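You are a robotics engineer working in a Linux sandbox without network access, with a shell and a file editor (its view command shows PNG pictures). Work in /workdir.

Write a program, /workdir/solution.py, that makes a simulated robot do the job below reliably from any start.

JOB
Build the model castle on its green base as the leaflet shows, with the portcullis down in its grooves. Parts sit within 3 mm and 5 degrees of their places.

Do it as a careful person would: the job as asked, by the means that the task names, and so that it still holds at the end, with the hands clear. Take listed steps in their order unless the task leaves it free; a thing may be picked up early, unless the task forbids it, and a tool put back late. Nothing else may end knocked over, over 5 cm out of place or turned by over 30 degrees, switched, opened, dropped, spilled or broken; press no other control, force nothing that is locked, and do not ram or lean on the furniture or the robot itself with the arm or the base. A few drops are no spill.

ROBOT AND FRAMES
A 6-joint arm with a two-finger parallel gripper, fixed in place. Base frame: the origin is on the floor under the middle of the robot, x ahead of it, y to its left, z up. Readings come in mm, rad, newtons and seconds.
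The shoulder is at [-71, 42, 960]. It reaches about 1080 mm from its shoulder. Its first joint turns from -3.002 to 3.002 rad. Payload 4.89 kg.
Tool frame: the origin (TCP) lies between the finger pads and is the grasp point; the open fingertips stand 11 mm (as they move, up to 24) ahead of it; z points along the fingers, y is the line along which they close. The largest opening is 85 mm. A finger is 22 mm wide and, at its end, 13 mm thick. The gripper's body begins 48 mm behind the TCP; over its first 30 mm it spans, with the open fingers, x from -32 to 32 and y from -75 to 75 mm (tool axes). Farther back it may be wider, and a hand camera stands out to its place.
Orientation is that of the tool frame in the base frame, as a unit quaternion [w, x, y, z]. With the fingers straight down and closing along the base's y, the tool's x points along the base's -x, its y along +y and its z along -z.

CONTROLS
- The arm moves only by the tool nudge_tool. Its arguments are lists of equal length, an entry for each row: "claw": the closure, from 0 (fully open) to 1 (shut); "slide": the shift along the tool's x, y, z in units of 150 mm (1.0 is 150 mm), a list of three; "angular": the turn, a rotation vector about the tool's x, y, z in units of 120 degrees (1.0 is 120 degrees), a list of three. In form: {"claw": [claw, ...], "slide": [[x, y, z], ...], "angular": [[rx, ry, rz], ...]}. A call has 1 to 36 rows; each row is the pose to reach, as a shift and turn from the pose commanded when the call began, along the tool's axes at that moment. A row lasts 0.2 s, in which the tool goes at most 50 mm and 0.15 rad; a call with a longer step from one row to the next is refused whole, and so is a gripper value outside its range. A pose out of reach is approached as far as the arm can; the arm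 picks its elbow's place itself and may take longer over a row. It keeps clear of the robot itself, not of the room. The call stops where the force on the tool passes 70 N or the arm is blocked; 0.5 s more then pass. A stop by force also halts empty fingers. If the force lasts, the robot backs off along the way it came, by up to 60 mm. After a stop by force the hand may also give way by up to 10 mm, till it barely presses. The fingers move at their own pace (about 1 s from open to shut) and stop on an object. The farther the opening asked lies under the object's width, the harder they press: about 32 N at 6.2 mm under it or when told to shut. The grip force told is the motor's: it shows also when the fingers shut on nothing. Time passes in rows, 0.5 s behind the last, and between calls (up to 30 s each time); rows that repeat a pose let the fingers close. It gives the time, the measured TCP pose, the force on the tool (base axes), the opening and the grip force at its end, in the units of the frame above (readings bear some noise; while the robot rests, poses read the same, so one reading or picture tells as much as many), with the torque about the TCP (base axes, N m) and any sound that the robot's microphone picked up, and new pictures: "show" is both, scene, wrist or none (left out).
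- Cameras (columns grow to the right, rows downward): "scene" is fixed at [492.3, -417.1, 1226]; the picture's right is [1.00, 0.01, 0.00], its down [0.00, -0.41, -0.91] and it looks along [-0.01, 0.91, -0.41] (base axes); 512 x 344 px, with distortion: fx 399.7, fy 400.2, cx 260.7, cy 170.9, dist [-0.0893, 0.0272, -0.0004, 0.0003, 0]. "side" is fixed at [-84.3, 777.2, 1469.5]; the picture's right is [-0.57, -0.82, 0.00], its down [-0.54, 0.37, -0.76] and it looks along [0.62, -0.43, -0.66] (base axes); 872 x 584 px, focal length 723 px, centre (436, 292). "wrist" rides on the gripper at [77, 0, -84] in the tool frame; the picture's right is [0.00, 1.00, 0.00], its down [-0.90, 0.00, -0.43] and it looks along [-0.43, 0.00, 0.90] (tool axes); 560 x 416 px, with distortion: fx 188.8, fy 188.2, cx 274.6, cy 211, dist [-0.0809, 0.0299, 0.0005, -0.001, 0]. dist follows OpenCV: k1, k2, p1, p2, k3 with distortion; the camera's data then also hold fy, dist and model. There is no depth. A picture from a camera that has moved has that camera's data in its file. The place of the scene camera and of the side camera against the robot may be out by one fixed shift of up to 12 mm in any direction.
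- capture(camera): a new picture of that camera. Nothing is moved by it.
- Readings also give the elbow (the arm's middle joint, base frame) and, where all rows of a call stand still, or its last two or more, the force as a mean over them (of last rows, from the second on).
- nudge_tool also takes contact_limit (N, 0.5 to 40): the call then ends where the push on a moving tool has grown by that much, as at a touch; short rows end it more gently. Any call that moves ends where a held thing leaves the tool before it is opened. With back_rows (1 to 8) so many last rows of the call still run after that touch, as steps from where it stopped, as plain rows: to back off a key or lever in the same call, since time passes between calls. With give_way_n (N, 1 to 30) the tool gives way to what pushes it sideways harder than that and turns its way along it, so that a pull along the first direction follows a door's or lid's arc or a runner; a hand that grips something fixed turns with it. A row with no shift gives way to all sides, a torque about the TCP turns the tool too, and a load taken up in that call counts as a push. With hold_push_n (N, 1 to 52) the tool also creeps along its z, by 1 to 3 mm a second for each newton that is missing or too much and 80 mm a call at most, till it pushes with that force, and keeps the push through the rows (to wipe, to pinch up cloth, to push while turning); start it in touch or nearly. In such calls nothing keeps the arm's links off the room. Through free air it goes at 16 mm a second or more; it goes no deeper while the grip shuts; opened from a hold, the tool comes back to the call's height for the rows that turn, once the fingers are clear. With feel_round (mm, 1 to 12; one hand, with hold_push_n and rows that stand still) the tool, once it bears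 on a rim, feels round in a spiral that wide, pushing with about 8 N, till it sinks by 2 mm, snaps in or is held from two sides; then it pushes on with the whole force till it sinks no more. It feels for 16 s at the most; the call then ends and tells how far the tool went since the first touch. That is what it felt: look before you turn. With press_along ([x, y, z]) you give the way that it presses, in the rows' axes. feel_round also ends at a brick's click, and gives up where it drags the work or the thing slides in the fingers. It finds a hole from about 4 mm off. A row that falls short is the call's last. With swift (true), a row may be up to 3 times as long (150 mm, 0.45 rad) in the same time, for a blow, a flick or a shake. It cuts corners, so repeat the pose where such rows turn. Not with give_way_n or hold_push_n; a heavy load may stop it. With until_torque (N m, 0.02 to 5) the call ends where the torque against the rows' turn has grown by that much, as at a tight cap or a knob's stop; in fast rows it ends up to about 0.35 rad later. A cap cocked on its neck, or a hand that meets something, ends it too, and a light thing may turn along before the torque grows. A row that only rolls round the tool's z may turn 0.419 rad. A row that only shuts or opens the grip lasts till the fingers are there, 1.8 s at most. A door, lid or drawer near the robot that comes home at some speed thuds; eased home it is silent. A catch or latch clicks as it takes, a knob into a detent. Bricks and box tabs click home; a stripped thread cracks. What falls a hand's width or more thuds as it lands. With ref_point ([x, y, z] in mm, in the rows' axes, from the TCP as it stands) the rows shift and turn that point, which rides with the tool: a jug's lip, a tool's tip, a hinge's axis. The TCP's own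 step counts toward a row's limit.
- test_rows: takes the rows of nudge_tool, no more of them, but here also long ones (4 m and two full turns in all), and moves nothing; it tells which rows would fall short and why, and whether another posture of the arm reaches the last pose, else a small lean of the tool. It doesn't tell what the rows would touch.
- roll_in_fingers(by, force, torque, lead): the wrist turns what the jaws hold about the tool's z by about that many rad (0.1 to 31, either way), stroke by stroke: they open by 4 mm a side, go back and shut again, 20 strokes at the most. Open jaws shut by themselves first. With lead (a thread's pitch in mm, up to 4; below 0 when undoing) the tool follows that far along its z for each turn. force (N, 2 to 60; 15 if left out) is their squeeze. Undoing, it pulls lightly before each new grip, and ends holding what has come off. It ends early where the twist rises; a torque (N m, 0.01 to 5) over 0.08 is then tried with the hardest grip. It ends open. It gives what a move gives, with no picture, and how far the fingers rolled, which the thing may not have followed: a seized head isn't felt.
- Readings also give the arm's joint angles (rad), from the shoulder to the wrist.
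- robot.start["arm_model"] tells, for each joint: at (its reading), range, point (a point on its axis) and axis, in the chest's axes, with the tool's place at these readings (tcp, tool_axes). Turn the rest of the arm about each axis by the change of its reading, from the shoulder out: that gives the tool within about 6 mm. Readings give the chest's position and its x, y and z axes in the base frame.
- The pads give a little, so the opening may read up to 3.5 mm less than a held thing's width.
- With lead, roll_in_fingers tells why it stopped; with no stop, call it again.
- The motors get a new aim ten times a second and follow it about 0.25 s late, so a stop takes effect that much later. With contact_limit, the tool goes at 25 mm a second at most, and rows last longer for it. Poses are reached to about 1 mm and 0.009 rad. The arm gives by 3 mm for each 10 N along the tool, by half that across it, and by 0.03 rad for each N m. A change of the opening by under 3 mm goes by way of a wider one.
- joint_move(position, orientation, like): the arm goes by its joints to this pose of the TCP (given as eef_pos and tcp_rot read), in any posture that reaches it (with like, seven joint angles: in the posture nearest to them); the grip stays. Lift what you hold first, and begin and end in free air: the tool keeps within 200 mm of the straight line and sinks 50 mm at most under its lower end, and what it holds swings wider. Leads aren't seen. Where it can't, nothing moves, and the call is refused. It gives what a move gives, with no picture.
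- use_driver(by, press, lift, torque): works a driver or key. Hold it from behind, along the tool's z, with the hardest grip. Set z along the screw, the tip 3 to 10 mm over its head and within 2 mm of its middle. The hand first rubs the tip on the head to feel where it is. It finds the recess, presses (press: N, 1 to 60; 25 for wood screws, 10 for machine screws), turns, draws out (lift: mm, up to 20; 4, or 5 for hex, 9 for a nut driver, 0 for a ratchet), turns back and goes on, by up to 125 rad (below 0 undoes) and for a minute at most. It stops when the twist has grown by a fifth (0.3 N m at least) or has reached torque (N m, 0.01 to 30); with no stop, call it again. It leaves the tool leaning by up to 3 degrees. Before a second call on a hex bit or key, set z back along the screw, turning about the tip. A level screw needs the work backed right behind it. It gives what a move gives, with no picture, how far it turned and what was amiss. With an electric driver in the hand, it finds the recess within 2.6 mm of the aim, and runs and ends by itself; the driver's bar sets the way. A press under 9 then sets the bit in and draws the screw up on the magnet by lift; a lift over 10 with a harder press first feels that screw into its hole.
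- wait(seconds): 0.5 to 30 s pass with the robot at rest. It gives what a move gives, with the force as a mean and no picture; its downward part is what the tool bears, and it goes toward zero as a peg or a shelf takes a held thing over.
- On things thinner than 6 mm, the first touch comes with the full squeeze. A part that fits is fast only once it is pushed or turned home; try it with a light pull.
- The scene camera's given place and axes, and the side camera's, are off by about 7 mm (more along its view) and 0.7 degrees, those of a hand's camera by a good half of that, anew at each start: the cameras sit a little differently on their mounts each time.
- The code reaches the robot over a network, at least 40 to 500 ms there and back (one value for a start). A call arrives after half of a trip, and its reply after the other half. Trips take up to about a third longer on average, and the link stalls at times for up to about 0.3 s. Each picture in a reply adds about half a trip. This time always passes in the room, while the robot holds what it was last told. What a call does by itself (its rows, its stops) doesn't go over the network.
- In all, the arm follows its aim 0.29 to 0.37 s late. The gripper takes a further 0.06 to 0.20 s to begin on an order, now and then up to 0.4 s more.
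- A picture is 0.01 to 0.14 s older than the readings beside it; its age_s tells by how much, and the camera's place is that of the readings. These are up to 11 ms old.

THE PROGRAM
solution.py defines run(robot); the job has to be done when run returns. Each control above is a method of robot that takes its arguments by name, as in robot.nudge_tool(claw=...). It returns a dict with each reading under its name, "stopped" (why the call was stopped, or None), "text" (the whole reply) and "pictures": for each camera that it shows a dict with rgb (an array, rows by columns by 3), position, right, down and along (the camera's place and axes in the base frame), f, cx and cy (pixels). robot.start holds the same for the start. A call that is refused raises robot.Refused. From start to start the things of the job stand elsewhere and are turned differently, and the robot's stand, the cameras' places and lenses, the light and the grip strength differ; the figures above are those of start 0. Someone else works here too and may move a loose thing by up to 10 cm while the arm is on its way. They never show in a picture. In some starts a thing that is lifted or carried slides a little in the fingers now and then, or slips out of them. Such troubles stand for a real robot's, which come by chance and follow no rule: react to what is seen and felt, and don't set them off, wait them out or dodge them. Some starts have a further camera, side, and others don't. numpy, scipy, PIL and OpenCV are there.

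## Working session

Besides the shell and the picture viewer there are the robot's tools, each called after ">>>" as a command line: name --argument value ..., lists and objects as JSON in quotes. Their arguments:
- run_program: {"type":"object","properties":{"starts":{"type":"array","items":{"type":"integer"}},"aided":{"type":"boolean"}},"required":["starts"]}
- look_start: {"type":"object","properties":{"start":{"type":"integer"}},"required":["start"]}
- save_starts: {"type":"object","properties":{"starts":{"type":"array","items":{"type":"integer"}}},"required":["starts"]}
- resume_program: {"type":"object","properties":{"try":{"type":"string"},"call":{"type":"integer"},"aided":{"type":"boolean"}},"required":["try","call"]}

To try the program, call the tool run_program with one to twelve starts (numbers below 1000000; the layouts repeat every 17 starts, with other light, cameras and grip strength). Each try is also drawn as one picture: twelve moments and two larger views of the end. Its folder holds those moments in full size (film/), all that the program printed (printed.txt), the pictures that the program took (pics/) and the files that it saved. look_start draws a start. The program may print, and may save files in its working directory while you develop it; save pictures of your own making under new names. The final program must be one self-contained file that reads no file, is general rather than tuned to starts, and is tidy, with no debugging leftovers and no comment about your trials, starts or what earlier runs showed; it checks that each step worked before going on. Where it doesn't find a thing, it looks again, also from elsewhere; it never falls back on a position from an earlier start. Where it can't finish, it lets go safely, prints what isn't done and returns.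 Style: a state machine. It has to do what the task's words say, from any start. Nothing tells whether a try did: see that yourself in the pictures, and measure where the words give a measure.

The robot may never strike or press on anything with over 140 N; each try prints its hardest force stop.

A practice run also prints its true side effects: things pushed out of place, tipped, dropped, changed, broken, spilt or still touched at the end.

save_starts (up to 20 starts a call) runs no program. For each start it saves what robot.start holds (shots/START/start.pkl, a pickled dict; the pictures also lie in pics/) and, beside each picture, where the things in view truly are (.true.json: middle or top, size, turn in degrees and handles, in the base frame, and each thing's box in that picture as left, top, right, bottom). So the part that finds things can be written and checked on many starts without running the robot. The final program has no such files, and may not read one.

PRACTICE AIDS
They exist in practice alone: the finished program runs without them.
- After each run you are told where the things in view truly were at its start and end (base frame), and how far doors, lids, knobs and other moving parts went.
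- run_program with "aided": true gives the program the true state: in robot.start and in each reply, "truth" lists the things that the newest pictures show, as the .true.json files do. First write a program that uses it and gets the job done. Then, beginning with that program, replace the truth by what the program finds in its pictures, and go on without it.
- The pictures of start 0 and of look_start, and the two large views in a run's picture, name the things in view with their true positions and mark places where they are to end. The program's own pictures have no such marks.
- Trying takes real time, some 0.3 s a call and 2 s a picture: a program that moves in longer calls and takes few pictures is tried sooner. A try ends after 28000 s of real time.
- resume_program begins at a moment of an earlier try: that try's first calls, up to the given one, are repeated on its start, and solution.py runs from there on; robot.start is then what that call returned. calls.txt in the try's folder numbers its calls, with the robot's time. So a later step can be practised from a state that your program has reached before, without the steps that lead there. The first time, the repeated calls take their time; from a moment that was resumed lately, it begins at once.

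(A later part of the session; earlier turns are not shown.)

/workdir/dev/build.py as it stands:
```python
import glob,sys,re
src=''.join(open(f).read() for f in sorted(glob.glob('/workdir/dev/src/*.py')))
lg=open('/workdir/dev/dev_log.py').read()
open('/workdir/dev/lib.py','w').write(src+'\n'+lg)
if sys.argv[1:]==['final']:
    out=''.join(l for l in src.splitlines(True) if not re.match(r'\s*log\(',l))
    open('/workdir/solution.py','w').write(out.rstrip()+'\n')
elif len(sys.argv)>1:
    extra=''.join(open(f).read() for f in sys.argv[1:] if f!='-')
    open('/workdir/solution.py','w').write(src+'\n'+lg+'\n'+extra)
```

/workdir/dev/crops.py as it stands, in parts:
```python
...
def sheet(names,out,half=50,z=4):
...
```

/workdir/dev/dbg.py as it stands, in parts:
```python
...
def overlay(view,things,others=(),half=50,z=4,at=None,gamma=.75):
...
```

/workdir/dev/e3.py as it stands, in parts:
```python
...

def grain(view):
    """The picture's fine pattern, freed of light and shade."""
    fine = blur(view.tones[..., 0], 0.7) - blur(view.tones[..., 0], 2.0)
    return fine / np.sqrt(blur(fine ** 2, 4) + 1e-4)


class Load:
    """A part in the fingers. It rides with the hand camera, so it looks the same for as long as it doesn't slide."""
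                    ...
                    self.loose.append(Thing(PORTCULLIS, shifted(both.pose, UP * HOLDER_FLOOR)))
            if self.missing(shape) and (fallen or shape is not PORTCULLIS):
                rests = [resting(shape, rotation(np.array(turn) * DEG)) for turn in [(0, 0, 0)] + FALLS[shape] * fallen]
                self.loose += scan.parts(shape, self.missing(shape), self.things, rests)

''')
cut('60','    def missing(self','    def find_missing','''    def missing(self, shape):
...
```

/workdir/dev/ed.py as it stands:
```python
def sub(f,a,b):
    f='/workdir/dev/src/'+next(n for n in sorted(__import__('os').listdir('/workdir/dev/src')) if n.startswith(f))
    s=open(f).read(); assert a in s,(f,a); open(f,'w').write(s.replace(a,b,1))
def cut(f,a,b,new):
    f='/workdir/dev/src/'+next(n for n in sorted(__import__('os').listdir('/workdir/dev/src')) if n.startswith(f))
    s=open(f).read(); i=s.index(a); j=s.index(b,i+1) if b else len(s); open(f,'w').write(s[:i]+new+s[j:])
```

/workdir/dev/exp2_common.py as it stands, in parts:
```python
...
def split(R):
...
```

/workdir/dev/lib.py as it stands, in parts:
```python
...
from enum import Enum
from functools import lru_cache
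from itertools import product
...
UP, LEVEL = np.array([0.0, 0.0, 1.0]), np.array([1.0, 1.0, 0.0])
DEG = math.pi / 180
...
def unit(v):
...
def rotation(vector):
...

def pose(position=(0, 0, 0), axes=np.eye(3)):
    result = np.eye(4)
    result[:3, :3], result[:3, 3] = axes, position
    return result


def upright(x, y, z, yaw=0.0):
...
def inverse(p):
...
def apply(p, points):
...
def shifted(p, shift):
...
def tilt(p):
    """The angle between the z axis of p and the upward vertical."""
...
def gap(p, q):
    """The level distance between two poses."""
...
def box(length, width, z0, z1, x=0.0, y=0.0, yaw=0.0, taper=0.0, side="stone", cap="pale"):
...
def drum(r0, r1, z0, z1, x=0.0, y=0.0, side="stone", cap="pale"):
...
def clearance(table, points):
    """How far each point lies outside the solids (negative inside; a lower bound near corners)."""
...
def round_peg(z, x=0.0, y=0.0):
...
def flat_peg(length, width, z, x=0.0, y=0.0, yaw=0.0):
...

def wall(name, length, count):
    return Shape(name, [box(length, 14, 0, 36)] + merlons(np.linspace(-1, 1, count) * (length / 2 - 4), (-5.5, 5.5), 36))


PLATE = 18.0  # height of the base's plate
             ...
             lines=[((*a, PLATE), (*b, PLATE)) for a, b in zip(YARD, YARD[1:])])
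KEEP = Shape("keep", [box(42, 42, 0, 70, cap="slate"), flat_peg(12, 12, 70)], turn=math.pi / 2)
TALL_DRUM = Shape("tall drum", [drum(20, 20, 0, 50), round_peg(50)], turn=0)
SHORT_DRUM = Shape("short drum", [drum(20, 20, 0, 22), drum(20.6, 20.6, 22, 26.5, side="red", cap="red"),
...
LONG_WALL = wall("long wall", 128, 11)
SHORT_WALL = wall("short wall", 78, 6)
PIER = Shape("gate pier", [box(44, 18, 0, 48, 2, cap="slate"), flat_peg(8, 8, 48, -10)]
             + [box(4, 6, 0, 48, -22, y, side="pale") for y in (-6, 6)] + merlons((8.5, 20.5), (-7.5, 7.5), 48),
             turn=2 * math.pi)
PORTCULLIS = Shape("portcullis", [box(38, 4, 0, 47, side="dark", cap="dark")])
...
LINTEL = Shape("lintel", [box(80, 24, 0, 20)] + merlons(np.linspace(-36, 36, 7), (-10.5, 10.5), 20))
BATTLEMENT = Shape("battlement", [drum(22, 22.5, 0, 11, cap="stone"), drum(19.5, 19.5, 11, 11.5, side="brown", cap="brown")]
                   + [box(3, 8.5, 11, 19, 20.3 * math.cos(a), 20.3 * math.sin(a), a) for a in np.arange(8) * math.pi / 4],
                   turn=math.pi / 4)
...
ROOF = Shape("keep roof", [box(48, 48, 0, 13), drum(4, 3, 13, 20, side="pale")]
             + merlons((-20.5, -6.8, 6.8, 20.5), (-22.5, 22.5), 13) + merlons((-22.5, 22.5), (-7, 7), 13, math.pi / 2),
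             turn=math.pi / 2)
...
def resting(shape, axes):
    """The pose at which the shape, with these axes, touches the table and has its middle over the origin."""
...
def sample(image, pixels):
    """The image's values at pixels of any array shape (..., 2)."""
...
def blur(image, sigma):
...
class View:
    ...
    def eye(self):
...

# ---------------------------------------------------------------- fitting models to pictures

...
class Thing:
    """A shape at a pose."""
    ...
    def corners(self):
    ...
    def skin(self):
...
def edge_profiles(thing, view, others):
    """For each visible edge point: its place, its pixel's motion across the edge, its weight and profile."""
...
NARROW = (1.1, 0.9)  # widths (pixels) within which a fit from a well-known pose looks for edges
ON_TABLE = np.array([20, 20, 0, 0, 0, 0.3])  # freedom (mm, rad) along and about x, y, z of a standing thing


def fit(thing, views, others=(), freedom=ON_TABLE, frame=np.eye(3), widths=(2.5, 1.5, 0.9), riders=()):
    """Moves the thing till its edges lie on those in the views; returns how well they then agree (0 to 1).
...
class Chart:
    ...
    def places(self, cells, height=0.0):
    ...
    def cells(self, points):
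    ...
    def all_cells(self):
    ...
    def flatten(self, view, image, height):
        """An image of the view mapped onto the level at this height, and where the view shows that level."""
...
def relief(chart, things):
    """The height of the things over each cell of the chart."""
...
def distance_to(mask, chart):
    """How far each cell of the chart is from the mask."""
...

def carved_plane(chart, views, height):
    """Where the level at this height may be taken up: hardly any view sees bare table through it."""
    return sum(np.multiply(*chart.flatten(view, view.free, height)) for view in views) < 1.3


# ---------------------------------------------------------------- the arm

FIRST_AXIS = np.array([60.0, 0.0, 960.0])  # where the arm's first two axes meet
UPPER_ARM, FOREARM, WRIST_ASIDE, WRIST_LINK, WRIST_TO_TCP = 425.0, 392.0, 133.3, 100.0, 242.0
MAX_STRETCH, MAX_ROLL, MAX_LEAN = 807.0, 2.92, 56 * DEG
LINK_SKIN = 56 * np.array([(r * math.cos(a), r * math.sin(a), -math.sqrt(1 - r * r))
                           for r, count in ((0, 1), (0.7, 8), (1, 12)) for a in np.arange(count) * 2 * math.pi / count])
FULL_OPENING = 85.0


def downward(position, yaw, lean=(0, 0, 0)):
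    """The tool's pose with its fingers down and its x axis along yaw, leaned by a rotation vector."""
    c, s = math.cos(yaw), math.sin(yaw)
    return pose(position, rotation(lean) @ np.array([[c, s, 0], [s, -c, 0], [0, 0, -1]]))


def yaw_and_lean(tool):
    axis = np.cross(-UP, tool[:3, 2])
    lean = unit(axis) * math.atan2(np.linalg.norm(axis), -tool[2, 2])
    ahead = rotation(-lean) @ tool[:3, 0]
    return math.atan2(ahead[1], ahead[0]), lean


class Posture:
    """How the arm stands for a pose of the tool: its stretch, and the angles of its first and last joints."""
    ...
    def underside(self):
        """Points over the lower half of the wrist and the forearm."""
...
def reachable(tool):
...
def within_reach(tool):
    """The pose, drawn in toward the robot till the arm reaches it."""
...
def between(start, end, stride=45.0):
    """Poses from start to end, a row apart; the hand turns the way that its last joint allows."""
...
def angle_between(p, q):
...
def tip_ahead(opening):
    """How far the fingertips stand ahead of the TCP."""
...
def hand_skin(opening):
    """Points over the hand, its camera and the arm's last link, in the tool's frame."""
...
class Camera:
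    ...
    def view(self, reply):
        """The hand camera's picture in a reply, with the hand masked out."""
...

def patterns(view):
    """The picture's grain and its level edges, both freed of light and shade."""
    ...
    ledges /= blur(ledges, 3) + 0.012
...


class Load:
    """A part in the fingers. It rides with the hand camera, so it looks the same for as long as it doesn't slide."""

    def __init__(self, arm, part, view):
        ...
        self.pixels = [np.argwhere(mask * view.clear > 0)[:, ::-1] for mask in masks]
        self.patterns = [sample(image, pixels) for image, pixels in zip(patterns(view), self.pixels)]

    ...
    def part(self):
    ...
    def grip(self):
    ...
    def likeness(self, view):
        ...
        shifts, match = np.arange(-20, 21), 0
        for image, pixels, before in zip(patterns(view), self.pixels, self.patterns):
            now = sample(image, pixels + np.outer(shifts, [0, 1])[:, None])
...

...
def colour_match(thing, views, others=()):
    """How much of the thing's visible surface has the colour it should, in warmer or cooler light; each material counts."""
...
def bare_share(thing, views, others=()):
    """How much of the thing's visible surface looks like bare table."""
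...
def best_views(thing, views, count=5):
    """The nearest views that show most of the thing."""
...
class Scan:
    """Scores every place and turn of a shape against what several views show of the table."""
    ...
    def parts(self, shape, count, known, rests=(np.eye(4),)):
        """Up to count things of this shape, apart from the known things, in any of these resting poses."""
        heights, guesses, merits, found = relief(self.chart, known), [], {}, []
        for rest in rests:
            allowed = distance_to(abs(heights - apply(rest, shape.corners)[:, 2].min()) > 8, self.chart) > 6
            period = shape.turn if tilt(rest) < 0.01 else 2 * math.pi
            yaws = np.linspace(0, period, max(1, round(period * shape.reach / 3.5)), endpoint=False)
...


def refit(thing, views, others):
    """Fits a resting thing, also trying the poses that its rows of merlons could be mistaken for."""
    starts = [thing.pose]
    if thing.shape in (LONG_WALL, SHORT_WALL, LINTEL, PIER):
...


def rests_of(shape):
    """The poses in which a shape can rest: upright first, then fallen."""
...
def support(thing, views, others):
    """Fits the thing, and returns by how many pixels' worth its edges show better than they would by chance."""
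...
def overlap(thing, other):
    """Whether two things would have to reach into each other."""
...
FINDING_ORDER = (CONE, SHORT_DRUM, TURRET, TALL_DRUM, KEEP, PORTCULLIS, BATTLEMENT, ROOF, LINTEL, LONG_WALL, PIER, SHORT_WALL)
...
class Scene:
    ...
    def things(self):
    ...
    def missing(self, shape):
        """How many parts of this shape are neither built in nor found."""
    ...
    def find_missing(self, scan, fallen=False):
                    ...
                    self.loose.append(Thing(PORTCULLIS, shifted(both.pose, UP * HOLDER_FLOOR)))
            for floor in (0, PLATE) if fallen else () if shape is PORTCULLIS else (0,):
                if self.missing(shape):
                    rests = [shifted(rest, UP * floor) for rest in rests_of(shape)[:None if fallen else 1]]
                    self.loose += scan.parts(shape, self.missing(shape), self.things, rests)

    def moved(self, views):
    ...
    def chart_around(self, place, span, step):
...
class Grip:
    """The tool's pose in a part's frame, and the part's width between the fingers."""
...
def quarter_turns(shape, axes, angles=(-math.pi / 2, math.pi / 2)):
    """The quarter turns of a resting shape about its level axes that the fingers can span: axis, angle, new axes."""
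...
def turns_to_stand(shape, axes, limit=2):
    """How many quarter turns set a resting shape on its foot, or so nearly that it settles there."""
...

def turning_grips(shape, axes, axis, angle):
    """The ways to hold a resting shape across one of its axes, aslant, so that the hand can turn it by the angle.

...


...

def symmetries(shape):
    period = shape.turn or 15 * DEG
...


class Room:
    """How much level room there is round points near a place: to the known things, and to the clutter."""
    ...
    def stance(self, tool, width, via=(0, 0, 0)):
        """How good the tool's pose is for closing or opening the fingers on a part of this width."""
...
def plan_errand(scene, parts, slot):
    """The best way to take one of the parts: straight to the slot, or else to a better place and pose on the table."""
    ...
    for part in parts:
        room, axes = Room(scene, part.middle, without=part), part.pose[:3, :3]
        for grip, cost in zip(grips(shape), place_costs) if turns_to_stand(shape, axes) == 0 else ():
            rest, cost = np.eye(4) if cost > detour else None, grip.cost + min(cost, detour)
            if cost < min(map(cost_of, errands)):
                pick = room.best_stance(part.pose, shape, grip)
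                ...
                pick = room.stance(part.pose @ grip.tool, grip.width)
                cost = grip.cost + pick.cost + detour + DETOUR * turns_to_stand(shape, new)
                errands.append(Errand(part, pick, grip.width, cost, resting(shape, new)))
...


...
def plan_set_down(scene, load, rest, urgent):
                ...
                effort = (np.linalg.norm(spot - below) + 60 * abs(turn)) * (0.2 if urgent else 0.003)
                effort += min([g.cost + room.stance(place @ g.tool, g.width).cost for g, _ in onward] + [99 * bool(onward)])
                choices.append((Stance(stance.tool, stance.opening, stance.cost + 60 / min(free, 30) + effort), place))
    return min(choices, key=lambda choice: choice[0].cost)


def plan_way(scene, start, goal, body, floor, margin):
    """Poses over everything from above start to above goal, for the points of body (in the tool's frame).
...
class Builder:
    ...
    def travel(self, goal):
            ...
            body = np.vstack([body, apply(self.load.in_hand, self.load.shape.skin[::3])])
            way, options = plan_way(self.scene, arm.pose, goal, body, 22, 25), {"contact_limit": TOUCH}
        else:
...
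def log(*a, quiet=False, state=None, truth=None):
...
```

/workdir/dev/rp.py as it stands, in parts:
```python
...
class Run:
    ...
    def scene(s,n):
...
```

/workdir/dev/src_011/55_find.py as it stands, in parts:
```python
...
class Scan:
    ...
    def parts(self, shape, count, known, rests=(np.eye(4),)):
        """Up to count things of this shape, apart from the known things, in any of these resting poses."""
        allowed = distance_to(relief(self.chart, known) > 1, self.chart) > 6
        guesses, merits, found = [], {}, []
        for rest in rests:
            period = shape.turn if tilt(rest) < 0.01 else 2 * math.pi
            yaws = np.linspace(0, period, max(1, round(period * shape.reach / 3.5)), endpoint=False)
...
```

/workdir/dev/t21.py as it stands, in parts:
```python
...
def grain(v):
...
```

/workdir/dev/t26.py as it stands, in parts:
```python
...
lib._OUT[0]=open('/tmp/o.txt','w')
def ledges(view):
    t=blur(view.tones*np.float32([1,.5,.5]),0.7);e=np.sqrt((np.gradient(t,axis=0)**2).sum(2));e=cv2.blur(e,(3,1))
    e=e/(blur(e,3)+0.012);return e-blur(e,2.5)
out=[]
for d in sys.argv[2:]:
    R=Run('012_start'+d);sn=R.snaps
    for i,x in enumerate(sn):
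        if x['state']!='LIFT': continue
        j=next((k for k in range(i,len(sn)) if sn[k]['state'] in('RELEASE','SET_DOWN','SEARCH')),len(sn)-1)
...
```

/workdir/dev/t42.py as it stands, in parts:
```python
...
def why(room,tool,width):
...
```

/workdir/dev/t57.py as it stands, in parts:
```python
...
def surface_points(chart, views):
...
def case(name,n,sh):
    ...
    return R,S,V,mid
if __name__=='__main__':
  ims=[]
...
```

View /workdir/v/a.png

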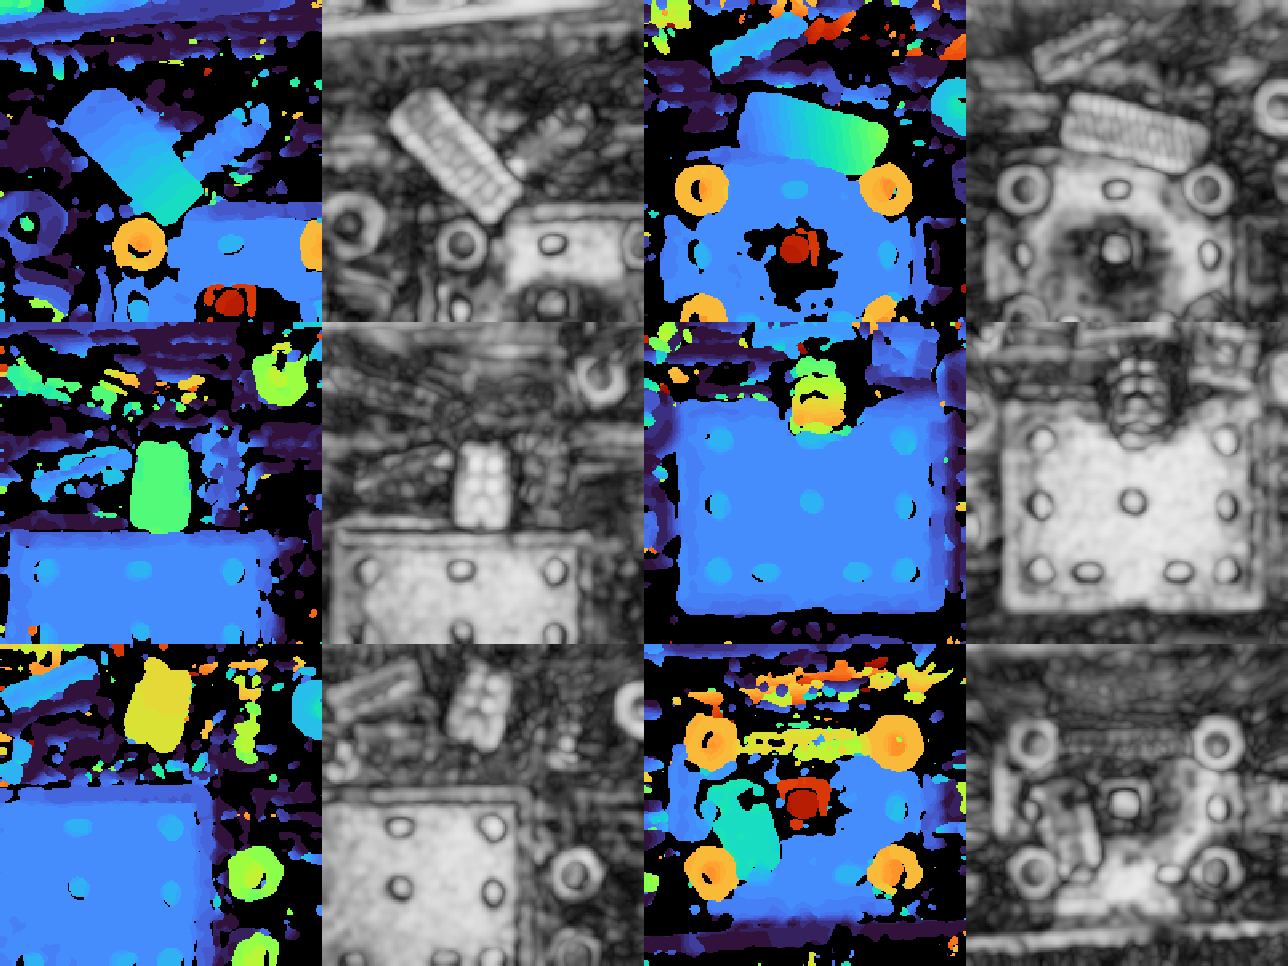

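```bash
cd /workdir/dev; cat > t58.py <<'E'
from t57 import *
PROPPED=np.array([10,10,5,0.15,0.15,0.3])
def turn_onto(a,b): return rotation(unit(np.cross(a,b))*math.acos(np.clip(a@b,-1,1)))
def facets(chart,views,known,count=5):
    a,h=surface_points(chart,views)
    points=chart.places(chart.all_cells(),h)
    new=(a>0.3)&(h>8)&(h>cv2.dilate(relief(chart,known),np.ones((7,7)))+4)
    step=cv2.morphologyEx(h,cv2.MORPH_GRADIENT,np.ones((2,2)))
    n,labels,boxes,_=cv2.connectedComponentsWithStats(cv2.morphologyEx(np.uint8(new&(step<5)),cv2.MORPH_OPEN,np.ones((3,3))),connectivity=4)
    out=[]
    for k in sorted(range(1,n),key=lambda k:-a[labels==k].sum())[:count]:
        P=points[labels==k]; w=a[labels==k]
        normals=[rotation((x*DEG,y*DEG,0))[:,2] for x in range(-60,61,4) for y in range(-60,61,4)]
        def votes(nrm):
            hist=np.convolve(np.bincount(((P-P.mean(0))@nrm+200).astype(int),w),[1,2,2,1],'same'); return hist.max(),hist.argmax()-200
        nrm=max(normals,key=lambda x:votes(x)[0]); d=votes(nrm)[1]
        Q=P[abs((P-P.mean(0))@nrm-d)<3]; frame=pose(Q.mean(0),turn_onto(UP,nrm))
        (x,y),size,ang=cv2.minAreaRect(np.float32(apply(inverse(frame),Q)[:,:2]))
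        out.append(frame@upright(x,y,0,ang*DEG)); print('   facet',len(P),len(Q),np.round(size),round(tilt(frame)/DEG),round(w.mean(),2))
    return out
def propped(shape,scan,known):
    res=[]
    for k,f in enumerate(facets(scan.chart,scan.views,known)):
        for rest in rests_of(shape):
            top=apply(rest,shape.skin[shape.skin_normal@rest[2,:3]>0.7]).mean(0)
            for turn in range(0,360,90):
                t=Thing(shape,f@upright(0,0,0,turn*DEG)@shifted(rest,-top)); V=best_views(t,scan.views)
                if t.corners[:,2].min()<scan.chart.origin[2,3]-8 or colour_match(t,V,known)<.4: continue
                a=fit(t,V,known,PROPPED,widths=(3.5,2.5,1.5,0.9))
                res.append(((a-.5*bare_share(t,V,known)-.5)*sum(edge_profiles(t,v,known)[2].sum() for v in V),a,k,colour_match(t,V,known),any(overlap(t,o) for o in known),t))
    return sorted(res,key=lambda r:-r[0])
if __name__=='__main__':
  ims=[]
  for name,n,sh in CASES:
    R,S,V,mid=case(name,n,sh); print(name)
    t0=time.time(); res=propped(sh,Scan(S.chart_around(mid,220,2),V),S.things); print(round(time.time()-t0),len(res))
    for r in res[:4]: print('  ',np.round(r[:5],2),r[5].pose[2,:3].round(2),apply(inverse(S.base.pose),r[5].middle).round(),round(r[5].corners[:,2].min()-S.table))
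    ims+=[overlay(v,[res[0][5]],S.things,half=70,z=2.2) for v in best_views(res[0][5],V)[:2]]
  sheet(ims,4)
E
python3 t58.py
```

```text
019_start200
   facet 2316 2183 [145.  76.] 9 0.63
   facet 80 80 [38. 12.] 32 0.34
   facet 53 53 [30.  6.] 12 0.49
   facet 45 45 [ 4. 28.] 20 0.41
   facet 33 33 [20.  4.] 13 0.42
5 9
   [643.95   0.79   0.     0.79   0.  ] [0.15 0.99 0.02] [-90. 142.  17.] 0
   [301.32   0.64   0.     0.78   0.  ] [-0.15  0.99  0.03] [-89. 142.  17.] -1
   [-329.04    0.36    1.      0.68    1.  ] [-0.09  0.83 -0.55] [-278.  183.    7.] -17
   [-381.71    0.4     2.      0.51    1.  ] [ 0.04  0.99 -0.11] [  1. 107.   1.] -11
019_start202
   facet 1868 1847 [ 63. 152.] 14 0.61
   facet 157 157 [22. 32.] 20 0.36
   facet 143 125 [19. 30.] 11 0.38
   facet 95 95 [14. 36.] 31 0.41
   facet 84 84 [12. 46.] 37 0.45
11 37
   [674.83   0.81   0.     0.9    0.  ] [-0.23  0.97  0.1 ] [ 19. 114.  24.] 0
   [347.74   0.65   0.     0.77   0.  ] [ 0.23  0.97 -0.05] [ 19. 113.  23.] 1
   [-32.11   0.62   3.     0.42   0.  ] [ 0.09  0.81 -0.58] [209. 190.  62.] 38
   [-178.52    0.24    4.      0.49    1.  ] [-0.02  0.83 -0.55] [-193.  271.   35.] 16
019_start203
   facet 1081 1081 [84. 58.] 0 0.68
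   facet 88 88 [40.  8.] 9 0.39
   facet 82 82 [16. 31.] 38 0.4
   facet 75 75 [48.  4.] 17 0.44
   facet 57 57 [24.  9.] 11 0.41
2 4
   [510.28   0.85   0.     0.76   0.  ] [-0.03  1.   -0.01] [ 21. 143.  20.] -1
   [478.03   0.83   0.     0.73   0.  ] [0.03 1.   0.01] [ 21. 136.  21.] -1
   [-75.55   0.52   0.     0.7    1.  ] [-0.12  0.89 -0.44] [ 11. 141.  16.] -19
   [-76.36   0.52   0.     0.58   1.  ] [0.11 0.89 0.44] [  4. 141.  20.] -18
019_start204
   facet 231 231 [26. 44.] 23 0.45
   facet 205 205 [  8. 106.] 17 0.49
   facet 159 159 [ 6. 96.] 34 0.46
   facet 156 156 [16. 42.] 11 0.46
   facet 126 126 [11. 58.] 28 0.52
4 12
   [317.45   0.76   3.     0.8    0.  ] [0.   0.88 0.48] [ 4. 99. 36.] -1
   [312.03   0.78   3.     0.78   0.  ] [-0.    0.88 -0.48] [  4. 105.  33.] -1
   [106.86   0.61   0.     0.72   1.  ] [-0.16 -0.09  0.98] [ 6. 86. 29.] -14
   [106.86   0.61   0.     0.72   1.  ] [ 0.09 -0.16  0.98] [ 6. 86. 29.] -14
019_start205
   facet 1014 1014 [79. 59.] 4 0.6
   facet 367 356 [ 14. 130.] 6 0.43
   facet 239 237 [31. 50.] 29 0.55
   facet 200 198 [104.  10.] 4 0.41
   facet 141 141 [ 4. 92.] 6 0.46
3 4
   [398.24   0.87   0.     0.77   0.  ] [-0.01  1.    0.05] [ 75. 182.  40.] 17
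   [387.84   0.84   0.     0.63   0.  ] [ 0.01  1.   -0.05] [ 73. 175.  40.] 17
   [16.4   0.57  0.    0.43  0.  ] [-0.02  1.   -0.02] [ 90. 174.  43.] 21
   [-13.73   0.55   0.     0.51   0.  ] [-0.04  1.   -0.05] [ 85. 178.  42.] 18
019_start207
   facet 926 925 [93. 56.] 0 0.53
   facet 297 297 [36. 51.] 37 0.49
   facet 199 197 [88. 26.] 34 0.43
   facet 184 181 [22. 50.] 18 0.42
   facet 120 120 [10. 58.] 28 0.58
10 31
   [462.37   0.81   0.     0.83   0.  ] [ 0.    1.   -0.04] [-53. -18.  26.] 18
   [190.16   0.64   0.     0.87   1.  ] [0.   1.   0.04] [-58. -19.  26.] 19
   [-8.58  0.49  0.    0.67  1.  ] [ 0.1  -0.03  0.99] [-53. -15.  12.] -13
   [-8.58  0.49  0.    0.67  1.  ] [-0.1   0.03  0.99] [-53. -15.  12.] -13
```

View /workdir/v/a.png

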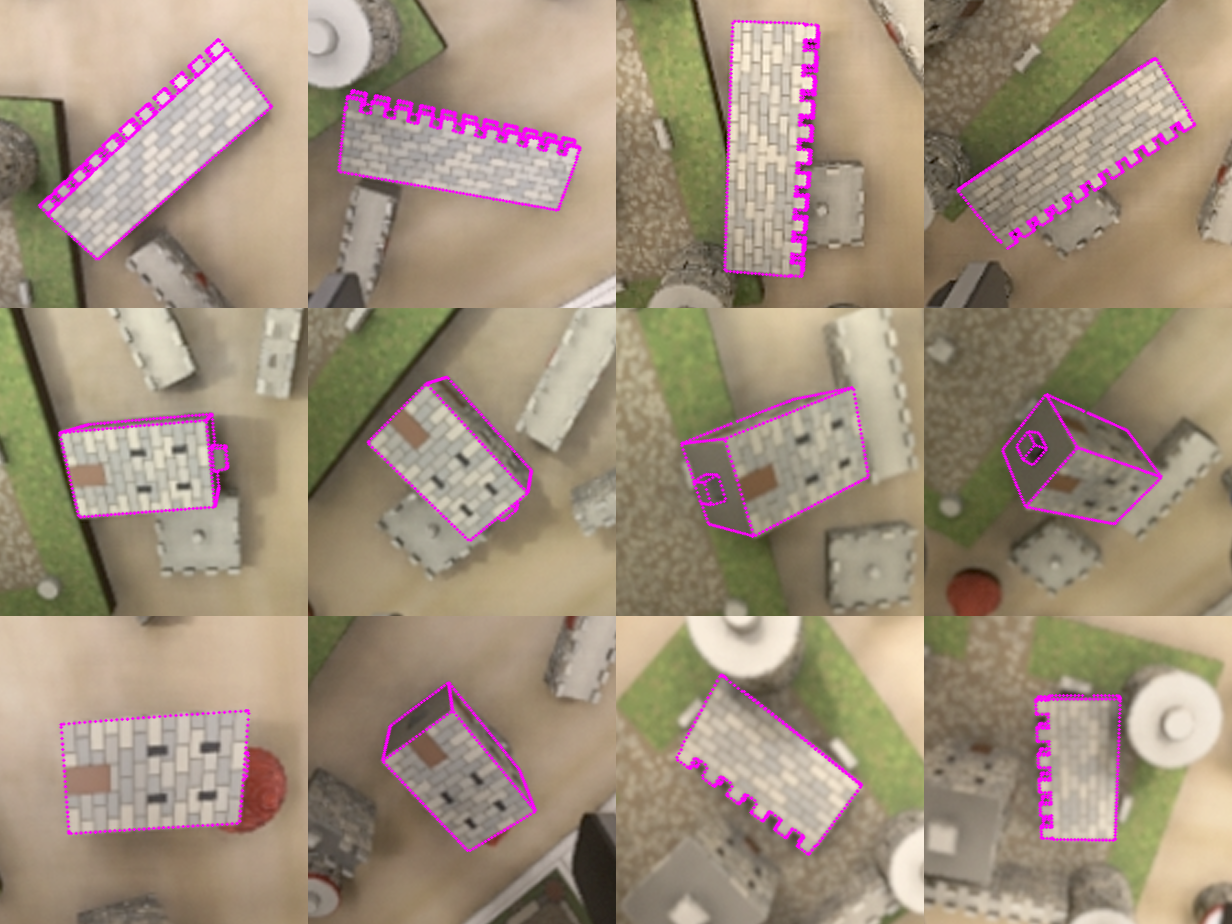

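```bash
cd /workdir/dev; python3 - <<'E'
from ed import *
sub('00','''def pose(position''','''def turn_onto(a, b):
    """The smallest rotation vector that turns the direction a onto b."""
    axis = np.cross(a, b)
    return unit(axis) * math.atan2(np.linalg.norm(axis), a @ b)


def pose(position''')
sub('40','''    axis = np.cross(-UP, tool[:3, 2])
    lean = unit(axis) * math.atan2(np.linalg.norm(axis), -tool[2, 2])
''','''    lean = turn_onto(-UP, tool[:3, 2])
''')
# holes
sub('20','''def wall(name''','''def rim(solid):
    """The lines round the foot of a solid, such as the hole for a peg."""
    return list(zip(solid.lower, np.roll(solid.lower, 1, 0)))


def wall(name''')
sub('20','''flat_peg(12, 12, 70)], turn=math.pi / 2)''','''flat_peg(12, 12, 70)], turn=math.pi / 2, lines=rim(box(14, 14, 0, 7)))''')
sub('20','''round_peg(50)], turn=0)''','''round_peg(50)], turn=0, lines=rim(drum(8, 8, 0, 7)))''')
# stereo
cut('35','def carved_plane',None,'''def carved_plane(chart, views, height):
    """Where the level at this height may be taken up: hardly any view sees bare table through it."""
    return sum(np.multiply(*chart.flatten(view, view.free, height)) for view in views) < 1.3


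def surface(chart, views):
    """For each cell, the height at which the views' grain agrees best, and how well it does."""
    heights, grains, agreements = np.arange(0, 100, 2, np.float32), [grain(view) for view in views], []
    for height in heights:
        maps = [chart.flatten(view, image, height) for view, image in zip(views, grains)]
        count, total, power = (sum(image ** k * shown for image, shown in maps) for k in range(3))
        agreements.append(blur(total ** 2 - power, 2.2) / blur(np.maximum(count - 1, 1) * power + 1, 2.2))
    return cv2.medianBlur(heights[np.argmax(agreements, 0)], 5), np.max(agreements, 0)


def facet(points, weights):
    """The frame, with z upward, of the flat patch that most of the points lie on."""
    trust = weights
    for _ in range(10):
        middle, normal = np.average(points, 0, trust), np.linalg.eigh(np.cov(points.T, aweights=trust))[1][:, 0]
        off = (points - middle) @ normal
        trust = weights / (1 + (off / 2) ** 2)
    frame = pose(middle, rotation(turn_onto(UP, normal * math.copysign(1, normal[2]))))
    (x, y), _, angle = cv2.minAreaRect(np.float32(apply(inverse(frame), points[abs(off) < 3 + abs(off).min()])[:, :2]))
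    return frame @ upright(x, y, 0, angle * DEG)


''')
cut('45','def patterns','class Load','''def ledges(view):
    """The picture's level edges, freed of light and shade."""
    rise = cv2.blur(np.linalg.norm(np.gradient(blur(view.tones * np.float32([1, 0.5, 0.5]), 0.7), axis=0), axis=2), (3, 1))
    rise /= blur(rise, 3) + 0.012
    return rise - blur(rise, 2.5)


''')
sub('45','zip(patterns(view), self.pixels)]','zip((grain(view), ledges(view)), self.pixels)]')
sub('45','zip(patterns(view), self.pixels, self.patterns)','zip((grain(view), ledges(view)), self.pixels, self.patterns)')
sub('30','''# ---------------------------------------------------------------- fitting''','''def grain(view):
    """The picture's fine pattern, freed of light and shade."""
    fine = blur(view.tones[..., 0], 0.7) - blur(view.tones[..., 0], 2.0)
    return fine / np.sqrt(blur(fine ** 2, 4) + 1e-4)


# ---------------------------------------------------------------- fitting''')
sub('30','''ON_TABLE = np.array([20, 20, 0, 0, 0, 0.3])  # freedom (mm, rad) along and about x, y, z of a standing thing
''','''ON_TABLE = np.array([20, 20, 0, 0, 0, 0.3])  # freedom (mm, rad) along and about x, y, z of a standing thing
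PROPPED = np.array([10, 10, 5, 0.15, 0.15, 0.3])  # and of one that has fallen on others
''')
# back to the plain table search
sub('55','''        heights, guesses, merits, found = relief(self.chart, known), [], {}, []
        for rest in rests:
            allowed = distance_to(abs(heights - apply(rest, shape.corners)[:, 2].min()) > 8, self.chart) > 6
''','''        allowed = distance_to(relief(self.chart, known) > 1, self.chart) > 6
        guesses, merits, found = [], {}, []
        for rest in rests:
''')
sub('60','''            for floor in (0, PLATE) if fallen else () if shape is PORTCULLIS else (0,):
                if self.missing(shape):
                    rests = [shifted(rest, UP * floor) for rest in rests_of(shape)[:None if fallen else 1]]
                    self.loose += scan.parts(shape, self.missing(shape), self.things, rests)
''','''            if self.missing(shape) and (fallen or shape is not PORTCULLIS):
                self.loose += scan.parts(shape, self.missing(shape), self.things, rests_of(shape)[:None if fallen else 1])
        for shape in filter(self.missing, FINDING_ORDER if fallen else ()):
            self.loose += scan.propped(shape, self.things, np.maximum(*self.heights(scan.chart)))
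''')
sub('55','''

def refit(thing''','''
    @cached_property
    def surface(self):
        return surface(self.chart, self.views)

    def facets(self, skyline, count=6):
        """The frames of the largest patches of surface that stand out over a map of heights."""
        heights, agreement = self.surface
        new = np.uint8((agreement > 0.3) & (heights > 4 + np.maximum(cv2.dilate(skyline, np.ones((7, 7))), 4)))
        total, labels = cv2.connectedComponents(cv2.morphologyEx(new, cv2.MORPH_OPEN, np.ones((3, 3))), connectivity=4)
        patches = sorted((labels == label for label in range(1, total)), key=lambda patch: -(agreement[patch] ** 2).sum())
        return [facet(self.chart.places(self.chart.all_cells()[patch], heights[patch]), agreement[patch]) for patch in patches[:count]]

    def propped(self, shape, known, skyline):
        """A thing of this shape, if there is one, that lies on other things or leans against them."""
        merits = {}
        for frame, rest, turn in product(self.facets(skyline), rests_of(shape), np.arange(4) * math.pi / 2):
            top = apply(rest, shape.skin[shape.skin_normal @ rest[2, :3] > 0.7]).mean(0)
            thing = Thing(shape, frame @ upright(0, 0, 0, turn) @ shifted(rest, -top))
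            views = best_views(thing, self.views)
            if colour_match(thing, views, known) > 0.4 and fit(thing, views, known, PROPPED, widths=(3.5, 2.5, 1.5, 0.9)) > 0.68 \\
                    and thing.corners[:, 2].min() > self.chart.origin[2, 3] - 3 and not any(overlap(thing, other) for other in known):
                merits[thing] = support(thing, views, known)
        log("  propped", shape.name, sorted(map(round, merits.values()))[::-1][:4])
        return [thing for thing in sorted(merits, key=merits.get)[-1:] if merits[thing] > 1.5 * shape.reach]


def refit(thing''')
sub('00','from functools import lru_cache','from functools import cached_property, lru_cache')
E
python3 build.py; cat > t59.py <<'E'
from t57 import *
ims=[]
for name,n,sh in CASES:
    R,S,V,mid=case(name,n,sh); scan=Scan(S.chart_around(mid,220,2),V)
    t0=time.time(); res=scan.propped(sh,S.things,np.maximum(*S.heights(scan.chart))); print(name,round(time.time()-t0),[(t.pose[2,:3].round(2),apply(inverse(S.base.pose),t.middle).round()) for t in res])
    S.loose+=res
    for other in (PIER,SHORT_WALL,TALL_DRUM,LINTEL,ROOF,BATTLEMENT): scan.propped(other,S.things,np.maximum(*S.heights(scan.chart)))
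E
python3 t59.py
```

```text
  propped long wall [650]
019_start200 23 [(array([0.15, 0.99, 0.02]), array([-90., 142.,  17.]))]
  propped gate pier []
  propped short wall []
  propped tall drum []
  propped lintel []
  propped keep roof []
  propped battlement []
  propped long wall [679]
019_start202 15 [(array([-0.23,  0.97,  0.1 ]), array([ 19., 114.,  24.]))]
  propped gate pier []
  propped short wall []
  propped tall drum []
  propped lintel []
  propped keep roof []
  propped battlement []
  propped keep [503, 490]
019_start203 5 [(array([-0.03,  1.  , -0.01]), array([ 21., 143.,  21.]))]
  propped gate pier []
  propped short wall []
  propped tall drum []
  propped lintel []
  propped keep roof []
  propped battlement []
  propped keep [360, 319]
019_start204 5 [(array([-0.  ,  0.88, -0.48]), array([  4., 105.,  33.]))]
  propped gate pier []
  propped short wall []
  propped tall drum []
  propped lintel []
  propped keep roof []
  propped battlement []
  propped keep [404, 388]
019_start205 5 [(array([-0.01,  1.  ,  0.05]), array([ 75., 182.,  40.]))]
  propped gate pier []
  propped short wall []
  propped tall drum []
  propped lintel []
  propped keep roof []
  propped battlement []
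  propped short wall [462]
019_start207 11 [(array([ 0.  ,  1.  , -0.04]), array([-53., -18.,  26.]))]
  propped gate pier []
  propped short wall []
  propped tall drum []
  propped lintel []
  propped keep roof []
  propped battlement []
```

```bash
cd /workdir/dev; python3 - <<'E'
from ed import *
cut('65','def turning_grips','def symmetries','''def squared(shape, axes):
    """The axes nearest to these with which the shape rests on a level surface."""
    up = max([*np.eye(3), *-np.eye(3), *(rest[2, :3] for rest in rests_of(shape))], key=axes[2].dot)
    return axes @ rotation(turn_onto(up, axes[2]))


def turning_grips(shape, axes, axis, angle):
    """The ways to hold a resting shape across one of its axes, aslant, so that the hand can turn it by the angle.

    Those that are deep, near the middle and have the camera on top are preferred.
    """
    rests = [resting(shape, axes), resting(shape, rotation(axes[:, axis] * angle) @ axes)]
    low, high = shape.corners[:, axis].min(), shape.corners[:, axis].max()
    faces = [shape.skin[abs(shape.skin[:, axis] - end) < 1.5] for end in (low, high)]
    width, across = high - low, np.eye(3)[axis]
    length = max(np.diag(np.ptp(shape.corners, axis=0) * (1 - across)), key=sum)
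    hand, tips = hand_skin(round(width + 3)), np.array(list(product(np.arange(-shape.reach, shape.reach, 2.0), repeat=2)))
    for side, bias in product((-1, 1), np.array([-7, 0, 7] if angle else [-40, -20, 0, 20, 40]) * DEG):
        ahead = rotation(across * (bias - angle / 2)) @ -axes[2]
        frame = pose(shape.middle + across * ((low + high) / 2 - shape.middle[axis]),
                     np.c_[np.cross(side * across, ahead), side * across, ahead])
        on_pad = [((abs(off[..., 0]) < 9.5) & (abs(off[..., 1] + 17) < 14)).sum(1) / min(len(face), 14)
                  for face in faces for off in [apply(inverse(frame), face)[:, ::2] - tips[:, None]]]
        cover = np.minimum(np.minimum(*on_pad), 1)
        lowest = np.min([apply(rest @ frame, hand - UP * tip_ahead(width))[:, 2].min() + tips @ (rest @ frame)[2, [0, 2]] for rest in rests], 0)
        costs = 4 * (1 - cover) + np.linalg.norm(tips - [0, 10], axis=1) / 10 + 8 * abs(bias) + 3 * (axes[2] @ frame[:3, 0] < -0.3)
        usable, taken = np.flatnonzero((cover > 0.25) & (lowest > 1.6)), set()
        for offset, depth in product((0, -0.17, 0.17, -0.35, 0.35), (10, -6)):
            misses = 4 * (1 - cover) + np.linalg.norm(tips - [0, depth] - offset * length @ frame[:3, [0, 2]], axis=1) / 25
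            tools = ((i, frame @ pose((tips[i, 0], 0, tips[i, 1] - tip_ahead(width)))) for i in usable[np.argsort(misses[usable])[:40]])
            i, tool = next(((i, tool) for i, tool in tools if clearance(shape.hull, apply(tool, hand)).min() > 1), (None, None))
            if i is not None and i not in taken:
                taken.add(i)
                yield Grip(tool, width, costs[i])


def righting_grips(shape, axes):
    """The grips by which a fallen shape can be turned nearer to standing, best first, each with the axes that it then has."""
    return sorted(((grip, new) for axis, angle, new in quarter_turns(shape, axes)
                   if turns_to_stand(shape, new, 1) < turns_to_stand(shape, axes) for grip in turning_grips(shape, axes, axis, angle)),
                  key=lambda pair: pair[0].cost)


''')
sub('65','''        room, axes = Room(scene, part.middle, without=part), part.pose[:3, :3]
''','''        room, axes, way = Room(scene, part.middle, without=part), squared(shape, part.pose[:3, :3]), gap(part.pose, place) / 80
''')
sub('65','''grip.cost + min(cost, detour)
''','''way + grip.cost + min(cost, detour)
''')
sub('65','''                cost = grip.cost + pick.cost + detour''','''                cost = way + grip.cost + pick.cost + detour''')
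sub('65','''                effort += min([g.cost + room.stance(place @ g.tool, g.width).cost for g, _ in onward] + [99 * bool(onward)])
''','''                next_costs = (g.cost + room.stance(place @ g.tool, g.width).cost for g, _ in onward[:12])
                effort += next(filter(math.isfinite, next_costs), 99 * bool(onward))
''')
cut('65','def plan_way',None,'''def plan_way(scene, start, goal, body, floor, margin, inland=0.0):
    """Poses over everything from above start to above goal, for the points of body (in the tool's frame).

    The body stays floor over the table and margin over things. The way bends round the leaflets where that keeps it lower,
    but only so far as it stays inland of the kit's border.
    """
    skyline, border, ways = scene.skyline(floor - margin), distance_to(scene.table_top == 0, scene.chart), []
    for end, back in product((start, goal), (0, 90, 180)):
        bend = shifted(end, -back * scene.chart.origin[:3, 1])
        poses = [start, *between(start, bend, 14), *between(bend, goal, 14)] if back else [start, *between(start, goal, 14)]
        needs = np.array([p[2, 3] + max(0, skyline(apply(p, body)).max() + margin, skyline(Posture(p).underside()).max() + 8)
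                          for p in poses])
        needs = np.minimum(np.maximum.accumulate(needs), np.maximum.accumulate(needs[::-1])[::-1])
        along = np.r_[0, np.cumsum([gap(p, q) + 60 * angle_between(p, q) for p, q in zip(poses, poses[1:])])]
        levels = (needs - 0.6 * np.abs(along[:, None] - along)).max(1)
        poses = [shifted(p, UP * (level - p[2, 3])) for p, level in zip(poses, levels)]
        drawn_in = max(gap(p, within_reach(p)) for p in poses)
        outward = max(0, inland - sample(border, scene.chart.cells(bend[:3, 3]))) if back else 0
        ways.append((levels.max() + 0.25 * along[-1] + 8 * (drawn_in + outward)
                     + 1000 * (not all(reachable(within_reach(p)) for p in poses)), poses))
    return [within_reach(p) for p in min(ways, key=lambda way: way[0])[1]]


''')
sub('70','body, 22, 25), {','body, 22, 25, inland=80), {')
E
python3 build.py; cat > t60.py <<'E'
from t57 import *
from t42 import why
for name,n,sh in CASES+(('019_start206',319,LONG_WALL),):
    R,S,V,mid=case(name,n,sh); scan=Scan(S.chart_around(mid,220,2),V)
    res=scan.propped(sh,S.things,np.maximum(*S.heights(scan.chart))); S.loose+=res
    t0=time.time(); e=plan_errand(S,res,[s for s in S.slots if s.shape is sh and not s.part][0]); p=res[0]
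    print(name,round(e.cost,1),e.width,e.pick.opening,round(180-tilt(e.pick.tool)/DEG),(inverse(p.pose)@e.pick.tool)[:3,3].round(),e.rest is not None and e.rest[2,:3].round(1),round(time.time()-t0,1))
    room=Room(S,p.middle,without=p); axes=squared(sh,p.pose[:3,:3])
    G=righting_grips(sh,axes); L=[(grip, axes) for axis, _, _ in quarter_turns(sh, axes, [0]) for grip in turning_grips(sh, axes, axis, 0)]
    print('   ',[Counter(why(room,p.pose@g.tool,g.width).split()[0] for g,_ in X) for X in (G,L)])
E
python3 t60.py
```

```text
  propped long wall [650]
019_start200 51.5 42.0 64 30 [-24.  19.  21.] [ 1. -0. -0.] 2.4
    [Counter({'things': 3, 'far': 1, 'ok': 1, 'link0': 1}), Counter({'ok': 39, 'things': 13})]
  propped long wall [679]
019_start202 50.1 42.0 64 51 [-24.  19.  21.] [ 1. -0.  0.] 2.2
    [Counter({'things': 3, 'lean': 1, 'ok': 1, 'table': 1}), Counter({'things': 38, 'ok': 14})]
  propped keep [503, 490]
019_start203 44.3 42.0 64 2 [-0. 29. 39.] [ 0.  1. -0.] 1.9
    [Counter({'far': 56}), Counter({'things': 71, 'roll': 40, 'far': 20, 'ok': 19, 'far70': 2})]
  propped keep [360, 319]
019_start204 42.3 42.0 64 29 [-0. 13. 39.] [0. 1. 0.] 2.4
    [Counter({'far': 56}), Counter({'ok': 53, 'table': 46, 'far': 20, 'roll': 17, 'things': 13, 'link0': 2, 'far70': 1})]
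  propped keep [404, 388]
019_start205 43.4 42.0 64 3 [-0. 13. 39.] [0. 1. 0.] 2.0
    [Counter({'far': 56}), Counter({'ok': 63, 'roll': 40, 'things': 29, 'far': 20})]
  propped short wall [462]
019_start207 inf 0 0 180 [-621. -765.    7.] False 1.6
    [Counter({'things': 6}), Counter({'things': 46, 'roll': 5})]
  propped long wall [711, 432]
019_start206 62.4 42.0 47 38 [-61.  19.  21.] [-1.  0.  0.] 2.1
    [Counter({'things': 5, 'ok': 1}), Counter({'things': 48, 'ok': 4})]
```

```bash
cd /workdir/dev; ls; wc -l src/*; cat build.py; ls /workdir /workdir/runs 2>/dev/null | head -80
```

```text
build.py
c_009_18.pkl
c_009_19.pkl
c_009_23.pkl
c_009_24.pkl
c_009_25.pkl
c_009_29.pkl
c_009_31.pkl
c_009_32.pkl
cal0.py
cal1.py
cand_18.pkl
cand_19.pkl
cand_23.pkl
cand_24.pkl
cand_25.pkl
cand_29.pkl
cand_31.pkl
cand_32.pkl
crops.py
dbg.py
dev_log.py
dips.py
e1.py
e10.py
e11.py
e2.py
e3.py
e4.py
e40.py
e41.py
e42.py
e43.py
e44.py
e45.py
e46.py
e5.py
e6.py
e7.py
e8.py
e9.py
e_head.py
ed.py
exp2_common.py
exp_common.py
leaf.py
leafcmp.py
lib.py
meas.py
meas2.py
meas3.py
poses5.pkl
rect.py
rp.py
seats.py
shw.py
sm.py
src
src_011
src_012
src_015
src_017
st.sh
st2.py
stress.py
stress2.py
stress3.py
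t1.py
t10.py
t11.py
t12.py
t13.py
t14.py
t15.py
t16.py
t17.py
t18.py
t19.py
t2.py
t20.py
t21.py
t22.py
t23.py
t24.py
t25.py
t26.py
t27.py
t3.py
t30.py
t31.py
t32.py
t33.py
t34.py
t35.py
t36.py
t37.py
t38.py
t39.py
t4.py
t40.py
t41.py
t42.py
t43.py
t44.py
t45.py
t46.py
t47.py
t48.py
t49.py
t4b.py
t5.py
t50.py
t51.py
t52.py
t53.py
t54.py
t55.py
t56.py
t57.py
t58.py
t59.py
t6.py
t60.py
t7.py
t8.py
t9.py
util.py
x5.npy
x6_0.npy
x6_2.npy
x6_6.npy
    89 src/00_head.py
   142 src/10_shapes.py
   109 src/20_kit.py
   162 src/30_view.py
   117 src/35_chart.py
   140 src/40_arm.py
   146 src/45_hand.py
    71 src/50_base.py
   214 src/55_find.py
   143 src/60_scene.py
   256 src/65_plan.py
   377 src/70_job.py
  1966 total
import glob,sys,re
src=''.join(open(f).read() for f in sorted(glob.glob('/workdir/dev/src/*.py')))
lg=open('/workdir/dev/dev_log.py').read()
open('/workdir/dev/lib.py','w').write(src+'\n'+lg)
if sys.argv[1:]==['final']:
    out=''.join(l for l in src.splitlines(True) if not re.match(r'\s*log\(',l))
    open('/workdir/solution.py','w').write(out.rstrip()+'\n')
elif len(sys.argv)>1:
    extra=''.join(open(f).read() for f in sys.argv[1:] if f!='-')
    open('/workdir/solution.py','w').write(src+'\n'+lg+'\n'+extra)
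/workdir:
dev
pics
runs
shots
solution.py
start0
v

/workdir/runs:
002_start1
003_start0
004_start0
005_start0
006_start0
006_start2
006_start6
007_start2
008_start0
009_start18
009_start19
009_start23
009_start24
009_start25
009_start29
009_start30
009_start31
009_start32
010_start0
010_start23
010_start25
011_start0
011_start10
011_start23
011_start25
011_start3
011_start4
011_start5
011_start9
012_start10
012_start13
012_start18
012_start19
012_start24
012_start25
012_start29
012_start3
012_start31
012_start33
013_start10
013_start23
013_start25
014_start10
014_start25
015_start11
015_start12
015_start13
015_start18
015_start25
015_start31
015_start7
015_start8
016_start34
016_start36
016_start37
016_start38
016_start39
016_start40
016_start43
016_start44
016_start45
016_start48
016_start49
016_start50
017_start51
017_start53
017_start56
017_start57
017_start60
017_start63
```

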